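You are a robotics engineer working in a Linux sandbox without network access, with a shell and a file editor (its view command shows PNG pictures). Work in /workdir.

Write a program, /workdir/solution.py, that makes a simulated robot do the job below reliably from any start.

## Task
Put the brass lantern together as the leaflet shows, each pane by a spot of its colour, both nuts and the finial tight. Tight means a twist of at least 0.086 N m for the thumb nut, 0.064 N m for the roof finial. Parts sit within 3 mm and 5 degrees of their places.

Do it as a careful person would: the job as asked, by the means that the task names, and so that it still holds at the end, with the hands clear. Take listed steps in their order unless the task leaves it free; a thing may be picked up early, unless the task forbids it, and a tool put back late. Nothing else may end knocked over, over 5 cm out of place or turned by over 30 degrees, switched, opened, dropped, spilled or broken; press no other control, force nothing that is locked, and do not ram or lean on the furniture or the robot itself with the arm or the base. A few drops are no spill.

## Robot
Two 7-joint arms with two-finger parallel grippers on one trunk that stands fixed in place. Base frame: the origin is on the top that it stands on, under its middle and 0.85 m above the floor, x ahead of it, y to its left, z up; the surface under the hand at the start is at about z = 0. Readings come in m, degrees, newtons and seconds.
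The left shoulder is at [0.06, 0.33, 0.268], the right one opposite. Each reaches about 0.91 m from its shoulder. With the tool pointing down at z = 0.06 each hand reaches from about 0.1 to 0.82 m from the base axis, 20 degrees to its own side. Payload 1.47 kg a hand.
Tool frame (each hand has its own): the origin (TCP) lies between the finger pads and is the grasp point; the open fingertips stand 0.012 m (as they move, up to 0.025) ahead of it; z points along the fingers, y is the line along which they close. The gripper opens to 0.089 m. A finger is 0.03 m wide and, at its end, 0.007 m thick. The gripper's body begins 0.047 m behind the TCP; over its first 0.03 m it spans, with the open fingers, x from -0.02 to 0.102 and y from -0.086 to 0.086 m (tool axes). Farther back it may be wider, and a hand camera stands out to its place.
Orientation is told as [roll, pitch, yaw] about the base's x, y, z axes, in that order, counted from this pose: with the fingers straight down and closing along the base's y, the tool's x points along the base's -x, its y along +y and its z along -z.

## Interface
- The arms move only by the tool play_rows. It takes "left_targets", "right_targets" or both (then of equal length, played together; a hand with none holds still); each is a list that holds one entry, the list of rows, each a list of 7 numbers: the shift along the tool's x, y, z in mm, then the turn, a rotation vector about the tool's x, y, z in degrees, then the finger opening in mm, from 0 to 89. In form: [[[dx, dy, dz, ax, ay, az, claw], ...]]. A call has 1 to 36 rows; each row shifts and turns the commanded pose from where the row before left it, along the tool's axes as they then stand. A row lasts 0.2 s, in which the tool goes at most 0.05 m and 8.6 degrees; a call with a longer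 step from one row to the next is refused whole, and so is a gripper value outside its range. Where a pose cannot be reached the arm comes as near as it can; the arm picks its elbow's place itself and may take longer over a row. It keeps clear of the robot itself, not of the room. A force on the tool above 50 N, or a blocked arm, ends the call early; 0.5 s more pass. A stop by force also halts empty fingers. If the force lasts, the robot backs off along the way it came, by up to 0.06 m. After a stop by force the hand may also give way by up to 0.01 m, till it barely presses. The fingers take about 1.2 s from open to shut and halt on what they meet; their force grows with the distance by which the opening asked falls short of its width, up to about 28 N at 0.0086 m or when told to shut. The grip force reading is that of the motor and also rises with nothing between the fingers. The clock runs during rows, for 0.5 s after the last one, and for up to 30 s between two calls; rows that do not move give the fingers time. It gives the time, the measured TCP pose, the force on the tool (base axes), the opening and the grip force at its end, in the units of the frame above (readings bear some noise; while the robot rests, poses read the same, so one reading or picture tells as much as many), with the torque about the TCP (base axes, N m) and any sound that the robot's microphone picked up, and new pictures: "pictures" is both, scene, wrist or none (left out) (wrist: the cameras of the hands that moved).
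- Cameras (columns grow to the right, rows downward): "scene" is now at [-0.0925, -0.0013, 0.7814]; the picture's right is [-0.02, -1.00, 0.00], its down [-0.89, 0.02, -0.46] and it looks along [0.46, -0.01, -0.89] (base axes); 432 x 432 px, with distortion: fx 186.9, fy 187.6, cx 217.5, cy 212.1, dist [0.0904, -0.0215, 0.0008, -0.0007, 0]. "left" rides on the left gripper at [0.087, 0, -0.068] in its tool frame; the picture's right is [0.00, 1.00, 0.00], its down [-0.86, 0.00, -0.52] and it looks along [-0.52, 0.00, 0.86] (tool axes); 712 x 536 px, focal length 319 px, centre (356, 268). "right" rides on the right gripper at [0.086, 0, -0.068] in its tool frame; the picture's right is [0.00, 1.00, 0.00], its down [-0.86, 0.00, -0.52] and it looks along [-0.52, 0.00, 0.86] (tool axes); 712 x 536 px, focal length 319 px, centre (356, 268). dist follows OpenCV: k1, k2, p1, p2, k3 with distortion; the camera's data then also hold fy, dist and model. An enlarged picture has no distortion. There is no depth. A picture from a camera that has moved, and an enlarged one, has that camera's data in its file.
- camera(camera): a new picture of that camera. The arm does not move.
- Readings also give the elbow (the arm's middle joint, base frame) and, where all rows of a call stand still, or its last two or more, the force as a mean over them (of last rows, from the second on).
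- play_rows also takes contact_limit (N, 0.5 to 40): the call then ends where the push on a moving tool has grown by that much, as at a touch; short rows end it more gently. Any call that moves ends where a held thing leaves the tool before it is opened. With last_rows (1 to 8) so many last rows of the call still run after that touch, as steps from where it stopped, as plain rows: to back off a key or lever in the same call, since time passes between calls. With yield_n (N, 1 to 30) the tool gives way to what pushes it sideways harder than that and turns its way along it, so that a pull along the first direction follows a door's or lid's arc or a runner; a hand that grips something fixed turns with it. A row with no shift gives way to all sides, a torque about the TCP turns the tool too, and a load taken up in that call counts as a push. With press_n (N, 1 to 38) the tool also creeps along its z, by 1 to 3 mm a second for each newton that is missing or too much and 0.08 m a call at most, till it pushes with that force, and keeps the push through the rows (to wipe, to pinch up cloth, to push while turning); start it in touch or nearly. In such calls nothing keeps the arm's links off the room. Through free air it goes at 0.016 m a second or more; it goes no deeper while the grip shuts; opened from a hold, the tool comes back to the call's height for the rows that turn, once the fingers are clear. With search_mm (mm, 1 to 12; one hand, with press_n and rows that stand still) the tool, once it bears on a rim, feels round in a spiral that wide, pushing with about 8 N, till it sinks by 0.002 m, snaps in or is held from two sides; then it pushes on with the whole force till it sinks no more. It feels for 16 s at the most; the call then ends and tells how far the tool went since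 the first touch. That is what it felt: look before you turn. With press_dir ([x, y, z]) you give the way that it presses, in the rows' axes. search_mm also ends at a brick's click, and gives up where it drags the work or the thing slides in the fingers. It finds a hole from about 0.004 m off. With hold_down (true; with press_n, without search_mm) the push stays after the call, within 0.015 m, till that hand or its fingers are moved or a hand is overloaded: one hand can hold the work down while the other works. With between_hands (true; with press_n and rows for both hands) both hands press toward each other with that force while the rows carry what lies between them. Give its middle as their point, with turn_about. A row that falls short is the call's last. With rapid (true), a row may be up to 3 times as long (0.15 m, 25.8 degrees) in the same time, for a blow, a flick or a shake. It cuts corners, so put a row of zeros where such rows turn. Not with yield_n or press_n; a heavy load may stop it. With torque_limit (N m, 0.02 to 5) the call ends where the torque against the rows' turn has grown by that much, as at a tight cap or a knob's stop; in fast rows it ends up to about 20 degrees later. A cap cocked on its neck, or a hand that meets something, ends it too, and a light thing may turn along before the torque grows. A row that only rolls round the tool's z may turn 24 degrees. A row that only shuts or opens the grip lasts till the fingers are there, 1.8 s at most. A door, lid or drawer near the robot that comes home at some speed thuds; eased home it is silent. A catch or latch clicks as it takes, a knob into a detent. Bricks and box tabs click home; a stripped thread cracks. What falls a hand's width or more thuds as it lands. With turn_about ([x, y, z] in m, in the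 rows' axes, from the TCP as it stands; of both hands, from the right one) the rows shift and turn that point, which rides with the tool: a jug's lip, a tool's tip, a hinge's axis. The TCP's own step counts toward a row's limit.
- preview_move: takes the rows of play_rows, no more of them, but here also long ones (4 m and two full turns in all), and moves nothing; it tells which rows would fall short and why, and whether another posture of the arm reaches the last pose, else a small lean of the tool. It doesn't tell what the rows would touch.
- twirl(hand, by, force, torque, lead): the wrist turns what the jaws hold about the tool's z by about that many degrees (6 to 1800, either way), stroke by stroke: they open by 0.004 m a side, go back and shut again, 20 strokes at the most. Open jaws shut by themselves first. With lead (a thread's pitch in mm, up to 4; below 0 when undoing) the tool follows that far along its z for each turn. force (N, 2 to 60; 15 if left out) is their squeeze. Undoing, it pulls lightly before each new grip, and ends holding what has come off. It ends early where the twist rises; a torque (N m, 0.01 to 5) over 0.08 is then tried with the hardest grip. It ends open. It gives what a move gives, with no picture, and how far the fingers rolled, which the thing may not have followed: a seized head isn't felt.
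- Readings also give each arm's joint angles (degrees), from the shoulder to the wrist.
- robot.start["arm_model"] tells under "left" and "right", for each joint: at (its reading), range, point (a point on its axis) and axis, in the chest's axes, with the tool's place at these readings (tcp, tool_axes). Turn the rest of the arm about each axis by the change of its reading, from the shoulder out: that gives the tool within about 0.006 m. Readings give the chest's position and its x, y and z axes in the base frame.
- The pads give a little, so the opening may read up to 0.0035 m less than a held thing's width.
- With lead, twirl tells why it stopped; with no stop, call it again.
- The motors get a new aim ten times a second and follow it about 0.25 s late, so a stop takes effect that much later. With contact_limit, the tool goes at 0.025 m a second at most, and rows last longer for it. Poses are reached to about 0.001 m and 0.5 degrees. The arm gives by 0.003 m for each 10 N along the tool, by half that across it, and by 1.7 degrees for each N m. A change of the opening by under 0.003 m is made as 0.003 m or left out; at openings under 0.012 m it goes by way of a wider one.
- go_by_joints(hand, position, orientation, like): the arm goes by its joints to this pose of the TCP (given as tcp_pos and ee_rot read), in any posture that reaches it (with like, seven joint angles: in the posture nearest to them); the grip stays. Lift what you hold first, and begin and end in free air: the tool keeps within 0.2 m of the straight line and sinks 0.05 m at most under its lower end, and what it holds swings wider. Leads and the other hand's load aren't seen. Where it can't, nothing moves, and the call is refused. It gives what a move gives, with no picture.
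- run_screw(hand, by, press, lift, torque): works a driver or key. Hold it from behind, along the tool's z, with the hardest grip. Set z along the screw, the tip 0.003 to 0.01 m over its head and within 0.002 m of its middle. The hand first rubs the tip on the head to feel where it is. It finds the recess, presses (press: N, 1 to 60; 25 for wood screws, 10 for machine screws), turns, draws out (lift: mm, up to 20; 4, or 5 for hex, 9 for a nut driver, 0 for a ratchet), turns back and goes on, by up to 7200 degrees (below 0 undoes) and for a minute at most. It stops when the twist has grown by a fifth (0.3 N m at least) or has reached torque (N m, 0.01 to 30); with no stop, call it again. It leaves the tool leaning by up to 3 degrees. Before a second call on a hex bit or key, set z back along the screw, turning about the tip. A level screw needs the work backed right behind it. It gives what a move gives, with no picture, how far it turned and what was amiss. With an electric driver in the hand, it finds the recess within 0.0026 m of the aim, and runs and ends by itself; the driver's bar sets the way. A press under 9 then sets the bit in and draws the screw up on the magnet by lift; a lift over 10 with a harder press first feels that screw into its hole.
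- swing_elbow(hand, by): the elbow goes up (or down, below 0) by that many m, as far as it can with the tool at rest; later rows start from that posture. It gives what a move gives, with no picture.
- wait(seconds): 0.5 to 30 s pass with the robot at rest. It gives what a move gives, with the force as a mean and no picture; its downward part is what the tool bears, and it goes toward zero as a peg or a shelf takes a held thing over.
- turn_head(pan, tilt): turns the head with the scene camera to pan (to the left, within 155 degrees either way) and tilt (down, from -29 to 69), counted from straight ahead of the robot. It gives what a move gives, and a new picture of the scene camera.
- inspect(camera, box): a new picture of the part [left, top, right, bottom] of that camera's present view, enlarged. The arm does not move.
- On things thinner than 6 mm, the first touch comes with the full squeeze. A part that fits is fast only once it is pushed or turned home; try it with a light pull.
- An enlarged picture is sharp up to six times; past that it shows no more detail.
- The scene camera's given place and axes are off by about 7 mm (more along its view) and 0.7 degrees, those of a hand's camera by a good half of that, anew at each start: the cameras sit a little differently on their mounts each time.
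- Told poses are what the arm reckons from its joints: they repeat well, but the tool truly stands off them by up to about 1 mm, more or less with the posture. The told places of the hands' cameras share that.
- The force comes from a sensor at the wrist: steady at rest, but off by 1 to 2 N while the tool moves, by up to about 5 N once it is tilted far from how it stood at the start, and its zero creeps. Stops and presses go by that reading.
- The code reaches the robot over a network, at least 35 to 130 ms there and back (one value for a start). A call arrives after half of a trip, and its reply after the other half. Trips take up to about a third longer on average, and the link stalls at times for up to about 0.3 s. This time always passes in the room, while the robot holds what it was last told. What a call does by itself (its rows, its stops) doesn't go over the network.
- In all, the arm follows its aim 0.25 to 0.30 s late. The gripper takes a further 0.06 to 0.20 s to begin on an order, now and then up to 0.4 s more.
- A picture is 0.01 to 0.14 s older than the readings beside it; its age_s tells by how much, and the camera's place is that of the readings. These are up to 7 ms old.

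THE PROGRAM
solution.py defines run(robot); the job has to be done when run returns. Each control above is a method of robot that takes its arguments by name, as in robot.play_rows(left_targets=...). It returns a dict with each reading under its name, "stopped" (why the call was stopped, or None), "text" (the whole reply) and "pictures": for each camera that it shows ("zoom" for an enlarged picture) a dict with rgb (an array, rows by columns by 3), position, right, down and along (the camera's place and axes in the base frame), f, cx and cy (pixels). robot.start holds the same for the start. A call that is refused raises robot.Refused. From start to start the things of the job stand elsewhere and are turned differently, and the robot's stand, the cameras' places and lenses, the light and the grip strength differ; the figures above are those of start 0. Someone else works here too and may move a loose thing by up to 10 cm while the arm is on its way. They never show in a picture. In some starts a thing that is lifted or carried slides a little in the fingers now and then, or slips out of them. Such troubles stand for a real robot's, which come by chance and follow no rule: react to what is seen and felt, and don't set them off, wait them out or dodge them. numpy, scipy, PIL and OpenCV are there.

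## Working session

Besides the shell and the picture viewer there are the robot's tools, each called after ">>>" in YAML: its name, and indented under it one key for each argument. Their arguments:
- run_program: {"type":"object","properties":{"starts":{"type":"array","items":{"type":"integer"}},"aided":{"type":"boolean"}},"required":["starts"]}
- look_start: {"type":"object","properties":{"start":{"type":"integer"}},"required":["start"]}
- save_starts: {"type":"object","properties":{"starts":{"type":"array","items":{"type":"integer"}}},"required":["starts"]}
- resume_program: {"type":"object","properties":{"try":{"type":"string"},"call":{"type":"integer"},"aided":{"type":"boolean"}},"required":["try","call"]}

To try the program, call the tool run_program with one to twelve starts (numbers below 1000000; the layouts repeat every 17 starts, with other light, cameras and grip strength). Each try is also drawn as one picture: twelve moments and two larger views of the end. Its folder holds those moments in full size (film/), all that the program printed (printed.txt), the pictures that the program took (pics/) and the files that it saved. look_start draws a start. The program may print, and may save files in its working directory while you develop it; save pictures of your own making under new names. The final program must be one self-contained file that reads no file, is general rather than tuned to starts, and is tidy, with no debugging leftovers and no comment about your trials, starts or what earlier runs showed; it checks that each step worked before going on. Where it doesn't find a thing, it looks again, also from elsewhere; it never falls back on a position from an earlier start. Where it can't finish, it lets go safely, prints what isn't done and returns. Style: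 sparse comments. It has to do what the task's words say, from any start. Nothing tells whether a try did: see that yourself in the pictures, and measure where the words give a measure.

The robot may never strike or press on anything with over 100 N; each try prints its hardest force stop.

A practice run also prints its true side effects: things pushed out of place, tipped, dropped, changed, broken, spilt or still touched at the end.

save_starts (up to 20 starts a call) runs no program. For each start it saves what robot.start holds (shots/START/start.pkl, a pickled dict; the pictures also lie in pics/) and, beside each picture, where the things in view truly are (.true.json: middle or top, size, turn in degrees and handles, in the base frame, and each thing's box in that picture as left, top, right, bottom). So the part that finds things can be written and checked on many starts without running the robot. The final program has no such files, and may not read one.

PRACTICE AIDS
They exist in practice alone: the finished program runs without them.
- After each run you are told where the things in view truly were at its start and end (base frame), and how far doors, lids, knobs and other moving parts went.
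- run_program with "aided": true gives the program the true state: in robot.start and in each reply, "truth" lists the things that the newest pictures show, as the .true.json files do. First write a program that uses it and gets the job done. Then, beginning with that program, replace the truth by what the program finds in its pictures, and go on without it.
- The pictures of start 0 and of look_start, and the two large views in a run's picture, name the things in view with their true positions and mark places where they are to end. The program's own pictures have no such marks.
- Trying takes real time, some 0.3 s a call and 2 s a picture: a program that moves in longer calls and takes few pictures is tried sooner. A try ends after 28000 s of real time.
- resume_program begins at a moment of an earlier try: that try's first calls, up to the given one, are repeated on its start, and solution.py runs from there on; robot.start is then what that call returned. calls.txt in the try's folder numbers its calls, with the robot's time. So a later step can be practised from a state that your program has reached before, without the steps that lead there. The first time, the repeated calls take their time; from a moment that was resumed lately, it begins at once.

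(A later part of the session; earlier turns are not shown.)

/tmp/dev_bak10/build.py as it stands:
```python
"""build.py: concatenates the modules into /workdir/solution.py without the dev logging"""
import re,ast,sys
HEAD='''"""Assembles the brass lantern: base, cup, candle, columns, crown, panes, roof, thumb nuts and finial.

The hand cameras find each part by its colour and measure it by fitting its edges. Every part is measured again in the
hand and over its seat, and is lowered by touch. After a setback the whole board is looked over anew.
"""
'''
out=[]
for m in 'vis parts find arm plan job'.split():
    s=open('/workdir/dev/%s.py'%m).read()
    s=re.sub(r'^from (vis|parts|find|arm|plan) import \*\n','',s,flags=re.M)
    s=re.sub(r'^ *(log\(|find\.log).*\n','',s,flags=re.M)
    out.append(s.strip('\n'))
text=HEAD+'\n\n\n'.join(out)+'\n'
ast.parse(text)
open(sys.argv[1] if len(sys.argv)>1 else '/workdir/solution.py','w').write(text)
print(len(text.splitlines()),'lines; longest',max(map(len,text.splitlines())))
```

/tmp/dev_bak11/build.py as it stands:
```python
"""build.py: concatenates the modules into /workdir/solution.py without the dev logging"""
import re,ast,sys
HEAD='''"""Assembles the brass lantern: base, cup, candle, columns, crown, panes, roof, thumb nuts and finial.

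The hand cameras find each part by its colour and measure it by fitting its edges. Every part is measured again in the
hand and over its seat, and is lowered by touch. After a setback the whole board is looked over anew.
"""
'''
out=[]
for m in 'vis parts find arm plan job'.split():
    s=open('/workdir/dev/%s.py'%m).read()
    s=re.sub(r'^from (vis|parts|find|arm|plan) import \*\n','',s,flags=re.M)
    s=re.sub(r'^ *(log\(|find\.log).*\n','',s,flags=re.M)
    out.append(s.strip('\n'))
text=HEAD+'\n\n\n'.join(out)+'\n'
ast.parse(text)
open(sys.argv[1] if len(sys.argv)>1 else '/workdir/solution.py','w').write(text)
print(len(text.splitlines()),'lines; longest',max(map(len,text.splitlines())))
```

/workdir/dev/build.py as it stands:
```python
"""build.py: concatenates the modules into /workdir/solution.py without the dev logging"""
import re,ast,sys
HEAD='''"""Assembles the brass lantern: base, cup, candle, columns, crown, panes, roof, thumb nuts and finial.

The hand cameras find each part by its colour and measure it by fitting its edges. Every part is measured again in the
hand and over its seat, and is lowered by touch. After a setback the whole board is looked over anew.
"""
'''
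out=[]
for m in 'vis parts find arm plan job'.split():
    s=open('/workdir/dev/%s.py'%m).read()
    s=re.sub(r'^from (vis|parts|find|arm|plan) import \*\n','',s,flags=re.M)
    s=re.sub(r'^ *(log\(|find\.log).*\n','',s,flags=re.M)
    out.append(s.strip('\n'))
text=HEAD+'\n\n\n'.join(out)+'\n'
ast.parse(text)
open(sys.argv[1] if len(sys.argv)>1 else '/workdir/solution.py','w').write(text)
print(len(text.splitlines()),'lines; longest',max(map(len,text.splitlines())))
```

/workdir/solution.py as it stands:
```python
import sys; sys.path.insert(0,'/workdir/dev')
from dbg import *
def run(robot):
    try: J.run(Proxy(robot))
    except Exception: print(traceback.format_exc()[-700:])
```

```bash
cd /workdir/dev; python build.py; wc -l ../solution.py; sed -n 1,420p job.py
```

```text
1961 lines; longest 120
1961 ../solution.py
from plan import *

# ---------------------------------------------------------------- the job

OVERVIEW = [136, 0, 576, 331]
LOOKOUTS = [[(.36, .32, 12, 20), (.29, .08, 180, 10)], [(.29, .3, 180, 10), (.36, .1, 0, 20)]]
VIEWPOINTS = (0, 0), (0, .05), (-15, .02), (0, .1), (0, .15)
STEPS = [[CUP], [CANDLE], [COLUMN], [CROWN], PANES.values(), [ROOF], [NUT], [FINIAL]]
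HOVER, AHEAD = .02, .47
JIGGLE = [2 * MM * np.sin(np.pi * k / 24) ** .5 * bearing(45 * k) for k in range(1, 25)]
PATIENCE, MOST_STEPS = 30, 150


class Part:
    def __init__(self, kind):
        self.kind, self.rank, self.moves, self.turned, self.tight = kind, 0, 0, 0, False
        self.pose = self.seat = self.aimed = self.rack = self.last_seen = None
        self.probes = itertools.cycle(probes((2.5, 0)) if kind.flat else probes((1.2, 0), (0, 1.2)))

    @property
    def cloud(self):
        return apply(self.pose, self.kind.shape.cloud)

    def lose(self):
        self.pose, self.last_seen = None, apply(self.pose, self.kind.middle)


class Load:
    """A part in a hand."""

    def __init__(self, arm, part, grasp):
        self.arm, self.part, self.grasp = arm, part, grasp
        self.origin, self.held = shift(*grasp.draw) @ part.pose, inv(grasp.pose)

    @property
    def solid(self):
        return self.part.kind.shape, self.arm.pose @ self.held

    def hand_at(self, pose):
        return pose @ inv(self.held)


def canonical(kind, T):
    """The same placement, with a reversible part's top up and a round part's x axis as high as can be."""
    if kind.reversible and T[2, 2] < 0:
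        T = T @ upended(kind)
    return T if kind.symmetry else T @ spin(heading(T[2]))


def probes(*steps):
    """Offsets (mm) at which to try a place: twice at its middle, then to both sides along each step."""
    return [np.eye(4)] * 2 + [shift(*np.multiply(step, sign * MM)) for step in steps for sign in (1, -1)]


class Job:
    def __init__(self, robot):
        self.arms = [Arm(robot, 'left'), Arm(robot, 'right')]
        self.parts = [Part(kind) for kind in KIT]
        self.base = self.parts[0]
        self.base.seat = np.eye(4)
        self.board, self.busy, self.colours = None, None, None
        self.fixtures, self.shunned, self.intent, self.load = np.zeros((0, 3)), [], None, None
        self.lookouts = itertools.cycle(LOOKOUTS)

    # ---- what is known

    def solids(self, *but):
        return [(p.kind.shape, p.pose) for p in self.parts if p.pose is not None and p not in but]

    def obstacles(self, *but):
        return np.vstack([self.fixtures, *(apply(T, shape.cloud) for shape, T in self.solids(*but))])

    def seated(self, *kinds):
        return [p for p in self.parts if p.seat is not None and (p.kind in kinds or not kinds)]

    def movable(self):
        return [p for p in self.parts if p.pose is not None and p.seat is None and not p.kind.symmetry]

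    def move_lantern(self, part, pose):
        for p in self.seated():
            p.pose = pose @ inv(part.seat) @ p.seat

    # ---- moving about

    def travel(self, arm, T, load=np.zeros((0, 3))):
        """Take the hand, and the load points that ride with it, over everything to T."""
        self.employ(arm)
        body = np.vstack([hand_shape(round(arm.width / MM)).points, (.06, 0, -.3), load])
        ceiling = self.obstacles()[:, 2].max(initial=.13) + .025
        wall = self.board.pose[0, 3] + self.board.half[0] + .09 if self.board else AHEAD

        def extent(P, way):
            along = P[:3, 2] @ way
            return P[:3, 3] @ way + (body[:, 2] * along + np.hypot(*body.T[:2]) * np.sqrt(max(1 - along ** 2, 0))).max()

        def aloft(P):
            return shift(min(wall - extent(P, [1, 0, 0]), 0), 0, max(ceiling + extent(P, -UP), 0)) @ P

        def over(joints):
            return aloft(arm.forward(joints)[0])

        bound = self.intent and self.intent[0] is arm and near(self.intent[1], T, .25, 20)
        joints = arm.solve(T, arm.solve(self.intent[1])) if bound else None
        joints = arm.solve(T) if joints is None else joints
        tops = [] if joints is None else [arm.way_up(T, joints, aloft(T)[2, 3] - less) for less in (0, .015)]
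        if not any(tops):
            raise OutOfReach('the place is out of reach')
        top, joints = next(filter(None, tops))
        higher = arm.solve(aloft(top), joints)
        last = joints if higher is None else higher
        arm.rise(aloft(arm.aim)[2, 3])
        with contextlib.suppress(OutOfReach):
            arm.line(aloft(arm.aim))
        for joints in np.linspace(arm.joints, last, int(np.abs(last - arm.joints)[:6].max() / .6) + 2)[1:]:
            try:
                arm.jump(over(joints), joints)
            except OutOfReach:
                with contextlib.suppress(OutOfReach):
                    arm.line(*map(over, np.linspace(arm.joints, joints, 13)[1:]))
        if not near(arm.pose, over(last), .08, 15):
            raise OutOfReach('the arm finds no way there')
        if not arm.line(top, T, pace=.005, touch=TOUCH):
            raise Setback('something is in the way')

    def employ(self, arm):
        """Get the other arm out of this one's way."""
        if self.busy not in (arm, None):
            self.rest(self.busy)
        self.busy = arm

    def rest(self, arm):
        self.busy = None
        self.travel(arm, arm.rest)
        self.busy = None

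    # ---- looking

    def overview(self):
        views, places = [], next(self.lookouts)
        for arm in self.arms:
            for x, y, yaw, pitch in places:
                self.travel(arm, frame(tool_axes(yaw * arm.side, pitch), (x, y * arm.side, .335)))
                views.append(arm.view(OVERVIEW))
                views[-1].arm = arm
        return views

    def calibrate(self, arm):
        """Work out how the hand's camera sits, from views of the base all round."""
        base, views = self.base, []
        for yaw, height in ((20, .27), (110, .21), (200, .27), (290, .21)):
            R = tool_axes(arm.side * (yaw - 30))
            self.travel(arm, frame(R, np.r_[base.pose[:2, 3], height] - .03 * R[:, 0]))
            views.append(arm.zoom(base.cloud, 2 * MM))
        for reach in (10 * MM, 2 * MM):
            fits = [fit(BASE.shape, base.pose, [view], spread(6, 2), reach, self.solids(base)) for view in views]
            seen = [inv(view.pose) @ f.pose for view, f in zip(views, fits)]

            def misfit(x):
                mount, pose = twist(x[:6]), base.pose @ twist(x[6:])
                points = apply(pose, BASE.shape.cloud)
                sunk = (self.board.level(points) - points[:, 2]).max()
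                return np.concatenate([x[:6] / spread(4, .5), [sunk / (.2 * MM)],
                                       *(untwist(inv(pose) @ view.told @ mount @ T) / spread(.5, .15)
                                         for view, T in zip(views, seen))])
            result = least_squares(misfit, np.zeros(12), x_scale=MM)
            arm.mount, base.pose = twist(result.x[:6]), base.pose @ twist(result.x[6:])
            for view in views:
                view.pose = view.told @ arm.mount
        log('calib', arm.name, result.x[:6] / spread(1, 1), base.pose[:3, 3], [round(f.share, 2) for f in fits], np.abs(result.fun).max())
        if np.abs(result.fun).max() > 6 or min(f.share for f in fits) < .35:
            raise Setback('the base did not stay in place')
        base.pose = sixth(BASE, base.pose, views)

    def zone(self, margin):
        """The cells of the grid in which to look: on the board and round it, but for the robot's feet."""
        feet = [np.linalg.norm(GRID - arm.shoulder[:2], axis=2) > .075 for arm in self.arms]
        return np.all([*feet, self.board.inside(np.dstack([GRID, GRID[..., 0]])) > -margin], axis=0)

    def still_there(self, kind, pose, views, others):
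        """The pose at which these views show a thing, if that is about where it was."""
        T, share, _ = refine(kind, [pose], views, others, self.board.level, 4 * kind.large)
        match = agreement(kind, T, views, [evidence(view, kind.paint, others) for view in views])
        return T if share * match > .2 and near(T @ shift(*kind.middle), pose @ shift(*kind.middle), .01) else None

    def search(self, views):
        """Check everything against these views and look for what is not where it was."""
        log('views', views=views)
        solids = [placed(solid, part.seat) for part in self.seated() for solid in part.kind.shape.solids]
        yaw = heading(self.base.pose[:3, 0])
        lantern = Kind('lantern', solids, [[turn(UP, yaw + a) for a in range(-30, 31, 6)]], symmetry=180)
        for part in self.parts:
            if part.pose is not None and part.seat is None:
                if self.still_there(part.kind, part.pose, views, self.solids(part)) is None:
                    part.lose()
        loose = self.solids(*self.seated())
        T = self.still_there(lantern, self.base.pose, views, loose)
        for _, T in [(lantern, T)] if T is not None else find([lantern], views, self.board, loose, self.zone(.1)):
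            if len(self.seated()) > 1:
                R = turn(UP, heading(T[:3, 0]) - yaw) @ self.base.pose[:3, :3]
                T = frame(R, np.r_[T[:2, 3], self.base.pose[2, 3]])
            if not near(T, self.base.pose, 3 * MM, 2):
                log('lantern moved', T[:3, 3], heading(T[:3, 0]) - yaw)
                self.move_lantern(self.base, T if self.seated(COLUMN) else sixth(BASE, T, views))
        lost = [part for part in self.parts if part.pose is None]
        for kind, T in find([part.kind for part in lost], views, self.board, self.solids(), self.zone(.18)):
            next(p for p in lost if p.kind is kind and p.pose is None).pose = canonical(kind, T)
        log('search', [(p.kind.name, None if p.pose is None else (apply(p.pose, p.kind.middle).round(3).tolist(), round(angle(p.pose[:3, 2], UP)), round(heading(p.pose[:3, 0])))) for p in lost if len(lost) < 9 or p.pose is None or p.pose[2, 2] < .995])

    def look_into_lantern(self, part):
        """See whether a lost part has stayed in the seat that it was last brought to."""
        arm, kind, views = min(self.arms, key=lambda a: abs(a.shoulder[1] - self.base.pose[1, 3])), part.kind, []
        for yaw in (90, 210):
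            R = tool_axes(yaw * arm.side)
            self.travel(arm, frame(R, np.r_[self.base.pose[:2, 3], .26] - .03 * R[:, 0]))
            views.append(self.sight_lantern(arm))
        proud, seat = THREAD * (kind in TORQUES), self.base.pose @ part.aimed
        T, share, _ = fit(kind.shape, seat @ shift(z=proud), views, spread((1, 1, .7 + proud / MM), 1), 3 * MM,
                          self.solids())
        log('into', kind.name, share, [top_shown(kind, seat, view) for view in views], show=(views[0], kind.shape, T))
        if any(top_shown(kind, seat, view) > .8 for view in views) if kind.flat else share > .36:
            part.pose, part.seat = T, part.aimed

    def viewpoints(self, cloud, screens, directions):
        """For each direction, bring a hand to where it sees these points from that side, and yield its arm."""
        middle, planner, options = cloud.mean(0), self.planner(), []
        screens = np.vstack([apply(T, shape.triangles) for shape, T in screens
                             if shape is BASE.shape or np.linalg.norm(T[:3, 3] - middle) < .2])
        for arm, yaw, (pitch, aside) in itertools.product(self.arms, range(0, 360, 30), VIEWPOINTS):
            R = tool_axes(yaw, pitch)
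            T = frame(R, np.r_[middle[:2], planner.height] + aside * unit(R[:, 0] * [1, 1, 0]))
            eye = (T @ arm.camera)[:3, 3]
            cost = planner.hand_cost(T, arm.width, arm.width) + planner.reach(arm, T)[0] + (arm is not self.busy)
            options.append((cost + 10 * (hidden(eye, cloud[::5], screens).mean() + aside), arm, T, unit(eye - middle)))
        for way in directions:
            _, arm, T, _ = min(options, key=lambda o: o[0] + 12 * max(.35 - o[3] @ way, 0))
            self.intent = arm, T
            self.travel(arm, T)
            yield arm

    def look_around(self, part):
        """Look for a lost part from three sides of the place where it was last."""
        cloud = np.vstack([circle(r, 30)[0] for r in (40, 100)]) + part.last_seen * [1, 1, 0]
        ways = [bearing(120 * k + 40 * part.rank) for k in range(3)]
        views = [arm.zoom(cloud) for arm in self.viewpoints(cloud, self.solids(), ways)]
        log('views', views=views)
        for kind, T in find([part.kind], views, self.board, self.solids(), self.zone(.18)):
            part.pose = canonical(kind, T)
        log('around', part.kind.name, part.last_seen, None if part.pose is None else apply(part.pose, part.kind.middle))

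    def take_stock(self):
        self.put_back()
        self.search(self.overview())
        for part in self.parts:
            if part.pose is None and part.aimed is not None:
                self.look_into_lantern(part)
            if part.pose is None and part.last_seen is not None:
                self.look_around(part)

    def get_ready(self):
        for arm in self.arms:
            self.rest(arm)
        views = self.overview()
        self.board = Board(views)
        found = find([BASE], views[1::2], self.board, [], self.zone(.08))
        if not found:
            raise Setback('the base is nowhere to be seen')
        self.base.pose = found[0][1]
        for arm in self.arms[::-1]:
            self.calibrate(arm)
        for view in views:
            view.pose = view.told @ view.arm.mount
        self.board = Board(views)
        self.search(views)
        self.colours = self.spot_colours(views)
        self.fixtures = self.find_fixtures()
        log('board', self.board.pose[:2, 3], self.board.half, self.colours)

    def spot_colours(self, views):
        """The colour of the spot by each side of the base; facing sides share one."""
        votes = np.zeros((3, 3))
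        for k, view in itertools.product(range(6), views):
            points = apply(self.base.pose @ side(k) @ shift(SPOT_CIRCLE), circle(4, 16)[0])
            x, y = view.project(points[view.shows(points)]).round().astype(int).T
            votes[k % 3] += [view.masks[colour][y, x].sum() for colour in COLOURS]
        order = max(itertools.permutations(range(3)), key=lambda order: votes[range(3), order].sum())
        return [COLOURS[i] for i in order] * 2

    def find_fixtures(self):
        """Points of the board's rim, and of the racks, pegs and rails that the parts stand on."""
        corners = self.board.half * [[1, 1], [1, -1], [-1, -1], [-1, 1], [1, 1]]
        rim = np.vstack([np.linspace(a, b, 150) for a, b in zip(corners, corners[1:])])
        points = [apply(self.board.pose, np.c_[rim, np.full(len(rim), BOARD_TOP - 2 * MM)])]
        for part in (part for part in self.parts if part.pose is not None):
            if racked(part.kind, part.pose):
                part.rack = part.pose
                points.append(apply(part.pose, RACK.cloud))
            if part.kind is COLUMN:
                points.append(apply(part.pose, PEG.cloud))
            if part.kind is CROWN:
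                points.append(apply(frame(self.board.pose[:3, :3], part.pose[:3, 3]), RAILS.cloud))
        return np.vstack(points)

    def sight(self, arm, part, views=()):
        """Measure a loose part anew from where the hand is; returns the view."""
        view, others = arm.zoom(part.cloud), self.solids(part)
        T, share, _ = refine(part.kind, [part.pose], [view, *views], others, self.board.level, 5)
        match = agreement(part.kind, T, [view], [evidence(view, part.kind.paint, others)])
        log('sight', part.kind.name, apply(T, part.kind.middle), 'd', apply(T, part.kind.middle) - apply(part.pose, part.kind.middle), 'tilt', angle(T[:3, 2], UP), share, match, show=(view, part.kind.shape, T))
        if share * (1 + match) < .55:
            part.lose()
            raise Setback(f'the {part.kind.name} is not where it was')
        part.pose = T
        return view

    def sight_fitted(self, arm, part, doubt):
        """Measure a part on the lantern, which may be `doubt` mm to the side; returns how high it stands proud."""
        view, prior = arm.zoom(part.cloud), spread((doubt, doubt, 4), .5)
        T, share, _ = fit(part.kind.shape, part.pose, [view], prior, 5 * MM)
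        log('fitted', part.kind.name, (T - part.pose)[:3, 3] / MM, share, part.turned, show=(view, part.kind.shape, T))
        if share < .25:
            raise Setback(f'the {part.kind.name} is not to be seen in its place')
        part.pose = T
        return (T - self.base.pose @ part.seat)[2, 3]

    def sight_lantern(self, arm, blockers=()):
        """Measure the lantern anew by its uppermost large part."""
        anchor = [p for kind in (BASE, CROWN, ROOF) for p in self.seated(kind)][-1]
        view = arm.zoom(anchor.cloud, 2 * MM)

        def measure(step):
            return fit(anchor.kind.shape, anchor.pose @ step, [view], spread((4, 4, 1), (.2, .2, 2)), 5 * MM,
                       [*self.solids(anchor), *blockers])

        T, share, _ = found = measure(np.eye(4))
        if share < .45:
            steps = [shift(x * MM, y * MM) @ spin(a) for x in (-4, 4) for y in (-4, 4) for a in (-6, 0, 6)]
            T, share, _ = best([found, *map(measure, steps)])
        log('lantern', anchor.kind.name, T[:3, 3], 'd', untwist(inv(anchor.pose) @ T) / spread(1, 1), share, show=(view, anchor.kind.shape, T))
        if share < .35:
            raise Setback('the lantern is not where it was')
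        self.move_lantern(anchor, shift(z=(anchor.pose - T)[2, 3] * (anchor.kind is ROOF)) @ T)
        return view

    def sight_hold(self, load):
        """Measure how a part sits in the hand, in which it may have slid; returns whether that could be told."""
        arm, kind, pads = load.arm, load.part.kind, shift(z=.015)
        T, prior = arm.pose @ load.held, spread((2, .7, 2), (3, 3, 2) if kind.large else (.7, 3, .5))
        view = arm.zoom(apply(T, kind.shape.cloud), (14 if kind.flat else 6) * MM)
        if kind.flat and load.grasp.width == kind.width:
            T = fit_marks(kind, T, view, spread((1.3, .01, 5), (.01, 3, .01)))
            load.held = load.held if T is None else inv(arm.pose) @ T
            log('hold', kind.name, untwist(load.held @ load.grasp.pose) / spread(1, 1), int(T is not None), arm.width, show=(view, kind.shape, arm.pose @ load.held))
            return T is not None

        def measure(step):
            start = arm.pose @ pads @ step @ inv(arm.pose @ pads) @ T
            return fit(kind.shape, start, [view], prior, 3 * MM, pivot=inv(start) @ arm.pose @ pads)

        found = measure(np.eye(4))
        if found.share < .55:
            down, axis = -arm.pose[2, :3], [0, 0, 1] if kind is BASE else [0, 1, 0]
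            steps = [frame(turn(axis, a), down * by * MM) for by in (0, 5, 10, 15) for a in (0, -7, 7)]
            found = best([found, *map(measure, steps[1:])])
        log('hold', kind.name, untwist(inv(arm.pose) @ found.pose @ load.grasp.pose) / spread(1, 1), found.share, arm.width, show=(view, kind.shape, found.pose))
        if found.share > .25:
            load.held = inv(arm.pose) @ found.pose
        return found.share > .25

    def sight_stud(self, load, top):
        """The pose at the tip of a threaded rod, measured past the part in the hand."""
        view = load.arm.zoom(apply(top, STUD.points))
        T, share, _ = fit(STUD, top, [view], spread((2, 2, .3), .01), 3 * MM, [load.solid])
        log('stud', (T - top)[:3, 3] / MM, share, show=(view, STUD, T))
        return T if share > .3 else top

    # ---- handling

    def reach(self, arm, part, grasp, views=()):
        """Bring the open fingers round a part."""
        self.employ(arm)
        arm.fingers(grasp.opening)
        self.intent = arm, (planned := part.pose @ grasp.pose)
        self.travel(arm, planned @ shift(z=-STANDOFF))
        if part.seat is None:
            self.sight(arm, part, views)
        else:
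            self.sight_fitted(arm, part, 3)
        if not part.kind.symmetry:
            part.pose = part.pose @ spin(heading((inv(part.pose) @ planned @ inv(grasp.pose))[:3, 0]))
        T = part.pose @ grasp.pose
        if not near(T, planned, .015, 15):
            raise Setback(f'the {part.kind.name} lies otherwise than it seemed')
        arm.line(T @ shift(z=5 * MM - STANDOFF), pace=.01)
        if not arm.line(T, pace=.004, touch=TOUCH) and not near(arm.pose, T, 3 * MM):
            raise Setback(f'the hand met something above the {part.kind.name}')

    def pick(self, arm, part, grasp, views=()):
        self.reach(arm, part, grasp, views)
        arm.fingers(SHUT)
        log('grip', part.kind.name, arm.width, untwist(inv(part.pose @ grasp.pose) @ arm.pose) / spread(1, 1))
        if not max(grasp.width - 5 * MM, .4 * MM) < arm.width < grasp.width + 2.5 * MM:
            self.let_go(arm, max(arm.width, grasp.width))
            raise Setback(f'the fingers missed the {part.kind.name}')
        self.load, arm.holding, part.aimed = Load(arm, part, grasp), grasp.width, None
        if racked(part.kind, part.pose):
            part.rack = part.pose
        if part is not self.base:
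            part.pose = None
        with contextlib.suppress(OutOfReach):
            arm.line(shift(z=LIFT) @ arm.aim, shift(*grasp.draw + LIFT * UP) @ arm.aim, pace=.008)
        return self.load

    def carry(self, load, goal):
        if load.part is self.base:
            level = frame(goal[:3, :3], np.r_[self.base.pose[:2, 3], goal[2, 3]])
            load.arm.line(load.hand_at(level), load.hand_at(goal), pace=.01)
        else:
            self.travel(load.arm, load.hand_at(goal), apply(load.held, load.part.kind.shape.points))

    def let_go(self, arm, width):
```

```bash
cd /workdir/dev; sed -n 420,790p job.py
```

```text
    def let_go(self, arm, width):
        self.load = None
        arm.fingers(width + RELEASE)
        with contextlib.suppress(OutOfReach):
            arm.line(arm.aim @ shift(z=-STANDOFF), pace=.01)

    def lower(self, load, goal, entry):
        """Come down onto the goal from `entry` above it, giving way to the side; returns how far short it stopped."""
        arm, T = load.arm, load.hand_at(goal)
        arm.line(shift(z=entry + 8 * MM) @ T, shift(z=entry + 4 * MM) @ T, pace=.006)
        weight = arm.force
        for _ in range(5):
            arm.line(shift(z=-4 * MM) @ T, pace=.003, touch=TOUCH)
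            short, push = arm.pose[2, 3] - T[2, 3], arm.force - weight
            log('lowered', untwist(inv(T) @ arm.pose)[:3] / MM, short / MM, push)
            if short < 2.5 * MM or np.linalg.norm(push[:2]) < max(push[2] / 5, .7) or push[2] > 2 * TOUCH:
                break
            step = shift(*unit(push[:2]) * .6 * MM)
            T = step @ T
            arm.line(step @ arm.aim)
        return short

    def back_up(self, load, goal, entry):
        arm, above = load.arm, load.hand_at(shift(z=entry + HOVER) @ goal)
        arm.line(shift(z=(above - arm.aim)[2, 3]) @ arm.aim, above, pace=.008)

    def set_down(self, load, goal):
        part, self.intent = load.part, (load.arm, goal @ load.grasp.pose)
        self.carry(load, shift(z=.04) @ goal)
        slot = racked(part.kind, goal)
        for offset in probes((0, 2.5), (0, 5)) if slot else probes((2, 0), (0, 2)):
            entry = .03 if not self.sight_hold(load) or slot or part is self.base else 6 * MM
            if self.lower(load, goal @ offset, entry) < (9 * MM if slot else entry):
                break
            self.back_up(load, goal, entry)
        else:
            raise Setback(f'there is no room for the {part.kind.name}')
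        goal = goal @ offset
        if .8 < goal[2, 2] < .999 and part.kind.lean:
            goal = self.board.rest(part.kind, align(goal[:3, 2], UP) @ goal[:3, :3], goal[:2, 3])
        part.pose = canonical(part.kind, goal)
        self.let_go(load.arm, load.grasp.width)

    def drag(self, part, arm, T, step):
        """Draw a pane over the ground with the fingertips pressed on it."""
        self.employ(arm)
        arm.fingers(SHUT)
        self.intent = arm, T
        self.travel(arm, T @ shift(z=-STANDOFF))
        arm.line(shift(z=6 * MM) @ T, pace=.008, touch=TOUCH)
        if arm.line(shift(z=-8 * MM) @ T, pace=.002, touch=TOUCH / 2) or not near(arm.pose, T, 6 * MM):
            raise Setback(f'the fingers missed the {part.kind.name}')
        arm.rub(np.linspace(0, step[:3, 3], 21)[1:])
        part.pose = shift(*(arm.pose - T)[:2, 3]) @ part.pose
        arm.line(arm.aim @ shift(z=-STANDOFF), pace=.01)

    def aim(self, load, seat, entry):
        """Bring a part over its seat and measure both."""
        arm, kind = load.arm, load.part.kind
        above = shift(z=entry + HOVER) @ self.base.pose @ seat
        self.intent = arm, self.base.pose @ seat @ load.grasp.pose
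        if kind is ROOF:
            aside = shift(*load.hand_at(above)[:3, 0] * -.1) @ above
            self.carry(load, shift(z=.1) @ aside)
            self.sight_lantern(arm, [load.solid])
            arm.line(load.hand_at(aside), load.hand_at(above), pace=.015)
        else:
            self.carry(load, shift(*(above - self.base.pose)[:2, 3] * .5 * kind.flat) @ above)
        load.part.aimed = seat
        if not self.sight_hold(load):
            raise Setback(f'the {kind.name} has shifted in the fingers')
        if kind is not ROOF:
            arm.line(load.hand_at(above), pace=.01)
            self.sight_lantern(arm, [load.solid])

    def insert(self, load, seat, entry):
        """Lower a part into its seat. A pane that is stopped may have turned in the fingers and is taken anew."""
        arm, part = load.arm, load.part
        for offset in itertools.islice(part.probes, 1 if part.kind.flat else 6):
            self.aim(load, seat, entry)
            goal = self.base.pose @ seat @ offset
            short = self.lower(load, goal, entry)
            if (short > MM or part.kind is ROOF) and short < 7 * MM and not part.kind.flat:
                arm.rub(JIGGLE)
                short = (arm.pose @ load.held - goal)[2, 3]
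                log('jiggled', short / MM, (arm.pose @ load.held - goal)[:3, 3] / MM, arm.force)
            if short < (4.5 if part.kind.flat else 1.8) * MM:
                part.pose, part.seat = self.base.pose @ seat, seat
                return self.let_go(arm, load.grasp.width)
            self.back_up(load, self.base.pose @ seat, entry)
        raise Setback(f'the {part.kind.name} does not go in')

    def screw_on(self, load, seat, entry):
        """Feel a nut onto its rod, take it again squarely and tighten it."""
        arm, part = load.arm, load.part
        for _ in range(3):
            self.aim(load, seat, entry)
            top = self.sight_stud(load, self.base.pose @ seat @ shift(z=entry))
            goal, slide = shift(z=THREAD - entry) @ top, entry - THREAD
            short = self.lower(load, goal, slide)
            if short > slide / 3:
                arm.rub(np.zeros((5, 3)))
                short = (arm.pose @ load.held - goal)[2, 3]
                log('pressed', short / MM)
            if short > slide / 3:
                reply = arm.play([np.zeros(6)] * 5, press_n=6, search_mm=4)
                short = (arm.pose @ load.held - goal)[2, 3] - told(reply, 'sank') * 2 * MM
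                log('feel', short / MM, reply.get(f'the {arm.name} tool went since the first touch'))
            if -THREAD < short < slide / 3:
                part.pose, part.seat, self.load = frame(goal[:3, :3], (arm.pose @ load.held)[:3, 3]), seat, None
                arm.fingers(load.grasp.opening)
                arm.line(part.pose @ load.grasp.pose, pace=.002)
                return self.tighten(arm, part)
            self.back_up(load, top, 0)
        raise Setback(f'the {part.kind.name} does not go onto its thread')

    def take_hold(self, part):
        """Bring the open fingers of a hand round a part that is in its seat; returns the arm."""
        choice = self.planner(part).pick(part, top_grasps(part.kind), lambda _: [(0, part.pose)], self.busy)
        if not choice:
            raise Setback(f'there is no way to take the {part.kind.name}')
        self.reach(choice.arm, part, choice.grasp)
        return choice.arm

    def tighten(self, arm, part):
        """Twirl the nut between the open fingers till it is tight, and see that it is down on its seat."""
        kind = part.kind
        for _ in range(4):
            reply = arm.call('twirl', hand=arm.name, by=900, force=15, torque=TORQUES[kind], lead=PITCH)
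            part.turned += reply.get('fingers rolled', 0)
            log('twirl', arm.pose[:3, 3], arm.width, {k: v for k, v in reply.items() if not k.startswith(('left', 'right', 'chest', 'head', 'text', 'pict'))})
            if reply['stopped']:
                break
        part.pose = frame(part.pose[:3, :3], np.r_[arm.pose[:2, 3], (self.base.pose @ part.seat)[2, 3]])
        self.let_go(arm, kind.width + 4 * MM)
        if not told(reply, 'torque asked'):
            raise Setback(f'the {kind.name} is not tight')
        thread_left = THREAD - part.turned / 360 * PITCH * MM
        if self.sight_fitted(arm, part, .7) > (1.2 if thread_left > MM else 2.5) * MM:
            if kind is NUT:
                self.free_roof()
            raise Setback(f'the {kind.name} stopped above its seat')
        part.tight = True

    def free_roof(self):
        """Ease the nuts and shake down a roof that has caught on the rods."""
        for nut in self.seated(NUT):
            arm, nut.tight = self.take_hold(nut), False
            reply = arm.call('twirl', hand=arm.name, by=-270, force=30, torque=2 * TORQUES[NUT], lead=-PITCH)
            nut.turned -= abs(reply.get('fingers rolled', 0))
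            log('ease', arm.pose[:3, 3], arm.width, {k: v for k, v in reply.items() if not k.startswith(('left', 'right', 'chest', 'head', 'text', 'pict'))})
            self.let_go(arm, NUT.width + 4 * MM)
        arm = self.take_hold(*self.seated(ROOF))
        arm.fingers(SHUT)
        log('free', arm.pose[:3, 3], arm.width, arm.force)
        arm.rub(JIGGLE)
        log('freed', arm.pose[:3, 3], arm.width, arm.force)
        self.let_go(arm, ROOF.width)

    # ---- deciding

    def seats(self, kind):
        """The free seats for a kind in the base's frame, each with the height above it at which it is entered."""
        if kind is COLUMN:
            seats = [(corner(k) @ shift(z=FLOOR), (ROD_TOP if k % 3 == 0 else SHORT_ROD_TOP) - FLOOR) for k in range(6)]
        elif kind is NUT:
            seats = [(corner(k) @ shift(z=ROOF_SEAT + ROOF_PLATE), ROD_TOP - ROOF_SEAT - ROOF_PLATE) for k in (0, 3)]
        elif kind.flat:
            seats = [(side(k) @ shift(PANE_CIRCLE, 0, FLOOR) @ spin(90), ROOF_SEAT - FLOOR)
                     for k in range(6) if self.colours[k] == kind.paint]
        else:
            z, top = {CUP: (FLOOR, FLOOR + 6 * MM), CANDLE: (FLOOR + 3.5 * MM, FLOOR + CUP.height),
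                      CROWN: (CROWN_SEAT, ROD_TOP), ROOF: (ROOF_SEAT, ROD_TOP),
                      FINIAL: (ROOF_SEAT + NECK_TOP, ROOF_SEAT + STUD_TOP)}[kind]
            seats = [(shift(z=z), top - z)]
        return [(T, entry) for T, entry in seats if all(apart(T, p.seat)[0] > .01 for p in self.seated(kind))]

    def planner(self, part=None):
        return Planner(self.arms, self.board, self.obstacles(part), self.shunned, part.kind.tip if part else 0)

    def examine(self, part):
        """Close views of both ends of a part that does not stand upright, or of both faces of a pane that does."""
        if part.pose[2, 2] > .98 and not part.kind.flat:
            return []
        across = 1 if part.kind.flat and abs(part.pose[2, 1]) < .7 else 0 if part.pose[2, 2] < -.98 else 2
        views, axis = [], unit(part.pose[:3, across] * [1, 1, 0])
        for arm in self.viewpoints(part.cloud, self.solids(part), (axis, -axis)):
            views.append(self.sight(arm, part, views))
        part.pose = canonical(part.kind, part.pose)
        return views

    def advance(self, part):
        """Bring a part to its seat, or else into a better position for that."""
        kind, views = part.kind, self.examine(part)
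        seats = [(T @ spin(a), entry) for T, entry in self.seats(kind) for a in range(0, 360, kind.symmetry or 15)]
        goals = [(0, self.base.pose @ T) for T, _ in seats]
        choice = part.pose[2, 2] > .7 and self.planner(part).pick(part, top_grasps(kind), lambda _: goals, self.busy)
        if not choice:
            return self.reposition(part, views)
        _, arm, grasp, index, _ = choice
        log('plan seat', kind.name, arm.name, heading(-(part.pose @ grasp.pose)[:3, 0]), heading(-(choice.goal @ grasp.pose)[:3, 0]), 'cost', choice.cost, 'tilt', angle(grasp.pose[:3, 2], -UP))
        (self.screw_on if kind in TORQUES else self.insert)(self.pick(arm, part, grasp, views), *seats[index])

    def round_ways(self, part, planner, reserved):
        """(cost, grasps, goals) for standing a round part in a free place, and for laying it where that can be done."""
        kind = part.kind
        hands = [frame(tool_axes(yaw), .03 * UP) for yaw in range(0, 360, 90)]
        spots = [(cost + min(planner.access(shift(*point) @ hand, kind.width) for hand in hands), point)
                 for cost, point in planner.spots(part.pose[:3, 3], reserved)]

        def standing(grasp):
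            R = np.eye(3) if grasp.slope is None else turn(grasp.pose[:3, 1], -lean_for(kind, grasp.slope))
            return [(cost, shift(*(point - [0, 0, (kind.shape.points @ R[2]).min()])) @ spin(a) @ frame(R))
                    for cost, point in spots for a in range(0, 360, 20)]

        @functools.cache
        def lying():
            hand = shift(.03, 0, kind.height) @ frame(turn([0, 1, 0], -125))
            return [(cost + planner.access(T @ hand, kind.width), T) for cost, point in spots for a in range(0, 360, 30)
                    for T in [self.board.rest(kind, turn(UP, a) @ turn([0, 1, 0], -90), point[:2])]]

        if part.pose[2, 2] > .98:
            yield 0, top_grasps(kind), standing
        grasps = side_grasps(kind, part.pose, self.board)
        yield 3 * (part.pose[2, 2] > .98), [g for g in grasps if g.slope is not None], standing
        if part.pose[2, 2] < .98:
            yield (9 + 6 * part.moves, grasps + rough_grasps(kind, part.pose, self.board),
                   lambda grasp: [(cost, T @ spin(-grasp.roll)) for cost, T in lying()])

    def pane_ways(self, part, planner):
        """(cost, grasps, goals) for standing a fallen pane in a free rack, and for laying it where that can be done."""
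        kind, others = part.kind, cKDTree(np.vstack([apply(T, shape.cloud) for shape, T in self.solids(part)]))
        racks = [frame(align(p.rack[:3, 2], UP) @ p.rack[:3, :3], np.r_[p.rack[:2, 3], BOARD_TOP])
                 for p in self.parts if p.rack is not None]
        racks = [(min(g.cost + planner.access(T @ g.pose, g.width) for g in top_grasps(kind)[::2]), T) for T in racks
                 if others.query(apply(T, kind.shape.cloud))[0].min() > .012 and not near(T, part.pose, .005, 5)]
        standing = [(cost, T @ S) for cost, T in racks for S in pane_turns(kind)]

        @functools.cache
        def lying():
            grasps = edge_grasps(kind, (30, 45), [84], [3.1]) + face_grasps(kind, (45, 60), 82)
            raising = [(planner.goal(arm, g, standing)[0], arm, g) for g in grasps[::2] for arm in self.arms]
            places = [(cost, self.board.rest(kind, turn(UP, a) @ R, point[:2]))
                      for cost, point in planner.spots(part.pose[:3, 3], (), .056, 6) for a in range(0, 360, 30)
                      for R in (turn([1, 0, 0], 90), turn([0, 1, 0], -90))]
            places = [(cost + min(planner.goal(arm, g, [(more, T)])[0] for more, arm, g in raising), T)
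                      for cost, T in places]
            return [(cost, T @ S) for cost, T in places for S in pane_turns(kind)]

        yield 0, pane_grasps(kind) + top_grasps(kind), lambda _: standing
        if not racked(kind, part.pose):
            yield 5 + 6 * part.moves, pane_grasps(kind), lambda _: lying()

    def reposition(self, part, views, reserved=()):
        """Bring a loose part into a better position away from the reserved points, or else move a neighbour."""
        kind, planner, least, choice = part.kind, self.planner(part), np.inf, None
        ways = self.pane_ways(part, planner) if kind.flat else self.round_ways(part, planner, reserved)
        for extra, grasps, goals in ways if not kind.large and part.moves < 8 else ():
            if least > extra + 3 and (better := planner.pick(part, grasps, goals, self.busy, least - extra)):
                least, choice = better.cost + extra, better
        if choice:
            log('plan move', kind.name, choice.arm.name, choice.grasp.slope, (part.pose @ choice.grasp.pose)[:3, 2], choice.goal[:3, 3], choice.goal[:3, 2], least)
            part.moves += 1
            return self.set_down(self.pick(choice.arm, part, choice.grasp, views), choice.goal)
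        if kind.flat and abs(part.pose[2, 1]) > .9 and part.moves < 8 and (way := planner.drag(part)):
            log('plan drag', kind.name, way[0].name, heading(way[1][:3, 0]), way[2][:3, 3])
            part.moves += 1
            return self.drag(part, *way)
        neighbours = [p for p in self.movable() if p.kind is not kind and near(p.pose, part.pose, .13)]
        if neighbours and not reserved:
            nearest = min(neighbours, key=lambda p: apart(p.pose, part.pose)[0])
            surroundings = [circle(r, 0)[0] + part.pose[:3, 3] for r in (50, 100)]
            return self.reposition(nearest, self.examine(nearest), surroundings)
        raise Setback(f'there is no way to take the {kind.name}')

    def settle_base(self):
        """Move the base, or a part in its way, so that it comes to stand flat in the middle of the board."""
        base, R = self.base, align(self.base.pose[:3, 2], UP) @ self.base.pose[:3, :3]
        fixed = self.obstacles(base, *self.movable())
        fixed, sites = cKDTree(fixed[fixed[:, 2] > BOARD_TOP + MM, :2]), []
        along = apply(inv(self.board.pose), base.pose[:3, 3])[1]
        for x, y in itertools.product((-.02, 0, .02), np.arange(-.15, .15, .005)):
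            goal = frame(R, apply(self.board.pose, (x, along + y, BOARD_TOP)))
            swept = np.vstack([circle(r, 0, 36)[0] + point for r in (30, 60, 81)
                               for point in np.linspace(base.pose[:3, 3], goal[:3, 3], 8)[2:]])
            gap, tree = fixed.query(apply(goal, BASE.shape.cloud)[:, :2])[0].min(), cKDTree(swept[:, :2])
            blockers = [p for p in self.movable() if tree.query(p.cloud[:, :2])[0].min() < .012]
            cost = len(blockers) + 3 * max(1 - gap / .04, 0) + abs(y) / .1 + abs(x) / .04
            cost += 20 * (gap < .008) + 10 * (fixed.query(swept[:, :2])[0].min() < 2 * MM)
            sites.append((cost, goal, swept, blockers))
        _, goal, swept, blockers = min(sites, key=lambda site: site[0])
        if blockers:
            return self.reposition(blockers[0], self.examine(blockers[0]), [swept])
        choice = self.planner(base).pick(base, top_grasps(BASE), lambda _: [(0, goal)], self.busy)
        if not choice:
            base.rank += 1
            raise Setback('there is no way to take the base')
        log('plan base', choice.arm.name, goal[:3, 3])
        self.set_down(self.pick(choice.arm, base, choice.grasp), goal)
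        self.sight_lantern(choice.arm)

    def base_unsteady(self):
        pose = self.base.pose
        return len(self.seated()) == 1 and self.base.rank < 2 and (
            self.board.inside(pose[:3, 3]) < .075 or angle(pose[:3, 2], UP) > 2.5)

    def unfinished(self):
        """The parts still to be fitted, in the leaflet's order."""
        def rank(part):
            if part.pose is None:
                return part.seat is None, part.rank, 2
            fallen = part.kind.flat and not racked(part.kind, part.pose)
            return part.seat is None, part.rank, fallen, -part.moves, -min(arm.distance(part.pose) for arm in self.arms)
        return [part for step in STEPS for part in sorted((p for p in self.parts if p.kind in step), key=rank)
                if part.seat is None or part.kind in TORQUES and not part.tight]

    def put_back(self):
        """Put what is held back where it came from, or else down by touch where the hand is."""
        load = self.load
        with contextlib.suppress(Setback):
            if load and load.arm.holding:
                self.set_down(load, load.origin)
        with contextlib.suppress(Setback):
            if load and load.arm.holding:
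                load.arm.line(shift(z=-load.arm.aim[2, 3]) @ load.arm.aim, pace=.005, touch=TOUCH)
        if self.load:
            self.load, load.part.last_seen = None, load.arm.pose[:3, 3]
            load.arm.fingers(load.grasp.opening)

    def assemble(self):
        setbacks, shaken = 0, False
        for _ in range(MOST_STEPS):
            if not self.unfinished() or setbacks > PATIENCE:
                return
            try:
                part, self.intent = self.unfinished()[0], None
                if self.colours is None:
                    self.get_ready()
                elif shaken:
                    self.take_stock()
                elif self.base_unsteady():
                    self.settle_base()
                elif part.pose is None:
                    raise Setback(f'the {part.kind.name} is nowhere to be seen')
                elif part.seat is None:
                    self.advance(part)
                else:
                    self.tighten(self.take_hold(part), part)
                shaken = False
                log('SAVE')
            except Setback as trouble:
                print(f'setback: {trouble}')
                setbacks, shaken, part.rank = setbacks + 1, True, part.rank + 1
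                self.shunned += [self.intent] if self.intent else []

    def withdraw(self):
        """Put down what is still held and take the hands away."""
        for step in (self.put_back, *(functools.partial(self.rest, arm) for arm in self.arms if arm is self.busy)):
            try:
                step()
            except Setback as trouble:
                print(f'setback: {trouble}')


def run(robot):
    job = Job(robot)
    job.assemble()
    job.withdraw()
    left = [part.kind.name for part in job.unfinished()]
    print('not done: ' + ', '.join(left) if left else 'the lantern is together')
```

```bash
cd /workdir; awk -F/ '$1>=520 && $1<=900' runs/055_start105/log.txt | cut -c1-230 | grep -v "SAVE\|twirl" | head -90
```

```text
521/1100 plan seat roof right -35.98 119.4 cost 8.782 tilt 0.0001146 
534/1125 sight roof [0.4175 -0.2535 0.0466] d [0.0002 -0.0002 -0.0012] tilt 7.162 0.7247 0.9235 #66
537/1131 grip roof 0.022 [0.3 -0.6 -0.3 -0.1 0.1 -0.4] 
543/1141 lantern crown [0.2928 0.0648 0.1036] d [-1.0 -0.8 0.3 -0.0 0.0 0.2] 0.711 #67
545/1145 hold roof [0.5 0.2 -0.2 0.3 -0.3 0.3] 0.6518 0.022 #68
547/1150 lowered [0.3541 -0.5379 0.2219] -0.2215 [-0.3 -0.4 1.7] 
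548/1155 jiggled -0.01916 [0.3270 -0.7433 -0.0192] [-0.2 0.3 3.4] 
554/1168 sight nut [0.4588 -0.0788 0.0164] d [-0.0014 0.0039 0.0027] tilt 37.64 0.3746 0.8832 #69
558/1178 sight nut [0.4595 -0.0801 0.0160] d [0.0007 -0.0013 -0.0005] tilt 25.21 0.3662 0.9158 #70
558/1178 plan seat nut right 125.6 104.6 cost 11.54 tilt 0.0001146 
564/1192 sight nut [0.4615 -0.0841 0.0110] d [0.0020 -0.0040 -0.0049] tilt 155.6 0.3024 0.8586 #71
564 setback: the nut lies otherwise than it seemed 
594/1242 search [] 
597/1250 sight nut [0.4014 -0.0384 0.0223] d [0.0003 0.0011 0.0005] tilt 86.94 0.6929 0.9421 #72
600/1256 sight nut [0.4011 -0.0389 0.0213] d [-0.0002 -0.0005 -0.0010] tilt 86.96 0.7276 0.9137 #73
600/1256 plan move nut right None [0.2822 0.1275 -0.9508] [0.3230 -0.2455 0.0223] [0.0 1.0 0.0] 19.14 
604/1292 sight nut [0.4013 -0.0389 0.0220] d [0.0001 -0.0000 0.0007] tilt 86.98 0.7061 0.8611 #74
607/1298 grip nut 0.0205 [-1.0 0.1 0.4 0.2 -0.2 0.1] 
612/1314 hold nut [1.1 0.4 -0.3 -0.2 0.4 -0.3] 0.6065 0.0205 #75
614/1318 lowered [0.2766 -0.1990 0.1478] -0.2154 [-0.3 -0.1 1.6] 
619/1329 sight nut [0.3237 -0.2319 0.0230] d [0.0007 0.0006 0.0006] tilt 86.96 0.6818 0.9631 #76
621/1334 sight nut [0.3237 -0.2329 0.0213] d [0.0000 -0.0010 -0.0017] tilt 87.01 0.6707 0.9546 #77
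621/1334 plan move nut right 15 [0.0020 -0.2080 -0.9781] [0.3530 -0.2225 0.0155] [0.1710 -0.2962 0.9397] 5.686 
625/1360 sight nut [0.3235 -0.2330 0.0219] d [-0.0001 -0.0001 0.0006] tilt 87.01 0.6689 0.9406 #78
628/1367 grip nut 0.0205 [-0.1 0.4 -0.1 -0.3 0.4 -0.2] 
635/1384 hold nut [0.2 0.8 -0.4 0.3 -1.3 0.9] 0.6442 0.0205 #79
637/1389 lowered [-0.6946 0.5941 0.7156] -0.9651 [-0.5000 0.6000 0.9000] 
639/1391 plan seat nut right -30 104.6 cost 1.622 tilt 0.0001146 
645/1408 sight nut [0.3544 -0.2232 0.0251] d [0.0014 -0.0007 0.0001] tilt 0.2852 0.7093 0.9421 #80
648/1414 grip nut 0.0208 [0.1 0.1 -0.8 -0.0 0.3 0.1] 
654/1427 hold nut [0.5 0.2 0.3 0.3 -0.3 0.1] 0.5565 0.0208 #81
656/1428 lantern roof [0.2924 0.0645 0.1117] d [0.3 -0.4 0.0 -0.0 0.1 0.2] 0.4368 #82
657/1428 stud [-0.0271 -0.0370 0.0513] 0.5692 #83
659/1433 lowered [-0.1541 0.0830 -0.4425] 0.442 [-0.1000 -0.5000 0.4000] 
667/1600 fitted nut [-0.1733 -0.0686 0.4042] 0.622 2193 #84
671/1608 sight nut [0.4595 -0.0804 0.0162] d [-0.0020 0.0037 0.0051] tilt 25.76 0.4281 0.9208 #85
675/1618 sight nut [0.4595 -0.0805 0.0163] d [0.0001 -0.0001 0.0001] tilt 25.92 0.376 0.9108 #86
675/1618 plan seat nut right 159.6 -105.2 cost 13.83 tilt 0.0001146 
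681/1635 sight nut [0.4620 -0.0844 0.0102] d [0.0024 -0.0039 -0.0061] tilt 146.3 0.3025 0.7984 #87
681 setback: the nut is not where it was 
711/1684 search [('nut', ([0.459, -0.082, 0.017], 30, -40))] 
715/1697 sight nut [0.4589 -0.0790 0.0164] d [0.0001 0.0025 -0.0003] tilt 37.31 0.3672 0.8879 #88
719/1706 sight nut [0.4597 -0.0806 0.0163] d [0.0008 -0.0016 -0.0001] tilt 23.86 0.3697 0.918 #89
719/1706 plan seat nut right -125 -105.2 cost 12.29 tilt 0.0001146 
725/1722 sight nut [0.4604 -0.0798 0.0150] d [0.0007 0.0007 -0.0013] tilt 23.67 0.3195 0.7398 #90
728/1729 grip nut 0.026 [-0.7 -1.2 -0.8 0.0 -0.2 -0.0] 
730 setback: the fingers missed the nut 
760/1781 search [] 
763/1793 sight nut [0.4598 -0.0791 0.0164] d [-0.0006 0.0008 0.0015] tilt 37.15 0.369 0.884 #91
767/1802 sight nut [0.4606 -0.0807 0.0162] d [0.0008 -0.0016 -0.0002] tilt 26.58 0.3532 0.9084 #92
767/1802 plan seat nut right 47.99 -105.2 cost 13.94 tilt 0.0001146 
773/1822 sight nut [0.4606 -0.0803 0.0154] d [-0.0000 0.0004 -0.0008] tilt 26.07 0.307 0.8194 #93
776/1828 grip nut 0.026 [0.1 0.3 -0.5 0.2 0.1 0.1] 
778 setback: the fingers missed the nut 
808/1879 search [] 
812/1888 sight nut [0.4625 -0.0817 0.0162] d [0.0019 -0.0014 0.0008] tilt 26.91 0.3449 0.9099 #94
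816/1897 sight nut [0.4624 -0.0814 0.0164] d [-0.0001 0.0003 0.0002] tilt 26.16 0.3552 0.9152 #95
816/1897 plan seat nut left 126.2 74.83 cost 14.85 tilt 0.0001146 
830/1928 sight nut [0.4628 -0.0809 0.0164] d [0.0003 0.0005 -0.0000] tilt 23.29 0.2925 0.8805 #96
833/1934 grip nut 0.0195 [0.1 -0.2 -0.8 -0.1 0.2 -0.0] 
840/1944 hold nut [-5.7 0.9 5.8 0.0 3.3 0.0] 0.1791 0.0195 #97
840 setback: the nut has shifted in the fingers 
845/1958 hold nut [3.1 0.8 -0.4 0.4 -10.7 0.0] 0.2175 0.0195 #98
847/1964 lowered [1.1 0.4 -0.3] 0.6986 [-0.3000 0.0000 0.6000] 
873/2005 search [] 
873/2005 plan move nut right 55 [0.5676 -0.0824 -0.8192] [0.3230 -0.2425 0.0120] [0.0 0.0 1.0] 16.24 
878/2026 sight nut [0.4620 -0.0836 0.0132] d [-0.0048 0.0005 0.0002] tilt 1.923 0.2509 0.7498 #99
878 setback: the nut is not where it was 
```

```bash
cd /workdir; grep -h "calib\|setback" runs/055_start105/log.txt | cut -c1-230 | head -20; echo; grep -h "calib" runs/054_start87/log.txt | cut -c1-230; echo; grep -h "calib" runs/05[45]_start*/log.txt | awk '{print $(NF)}' | sort -n | tail -12 | tr '\n' ' '
```

```text
45/79 calib right [3.3 6.0 8.6 0.9 -0.3 -0.2] [0.2952 0.0676 0.0131] [0.24 0.37 0.65 0.23] 6.841 
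45 setback: the base did not stay in place 
83/141 calib right [2.2 1.7 12.3 -0.2 0.0 -0.0] [0.2930 0.0651 0.0121] [0.67 0.65 0.62 0.65] 3.087 
100/172 calib left [0.4 -1.0 -6.1 -0.5 -0.0 -0.0] [0.2917 0.0654 0.0120] [0.65 0.63 0.62 0.7] 1.514 
564 setback: the nut lies otherwise than it seemed 
681 setback: the nut is not where it was 
730 setback: the fingers missed the nut 
778 setback: the fingers missed the nut 
840 setback: the nut has shifted in the fingers 
878 setback: the nut is not where it was 

44/77 calib right [2.6 3.2 8.6 -0.0 -0.4 -0.2] [0.2930 0.0168 0.0123] [0.27 0.44 0.59 0.2] 5.667 
83/139 calib right [0.6 4.5 10.6 -0.1 0.0 0.0] [0.2916 0.0149 0.0121] [0.63 0.62 0.6 0.58] 2.656 
100/169 calib left [-2.1 1.6 -5.7 0.1 0.1 0.1] [0.2924 0.0139 0.0121] [0.7 0.68 0.67 0.72] 1.434 

1.825 1.842 2.032 2.075 2.131 2.337 2.357 2.482 2.656 3.087 5.667 6.841 
```

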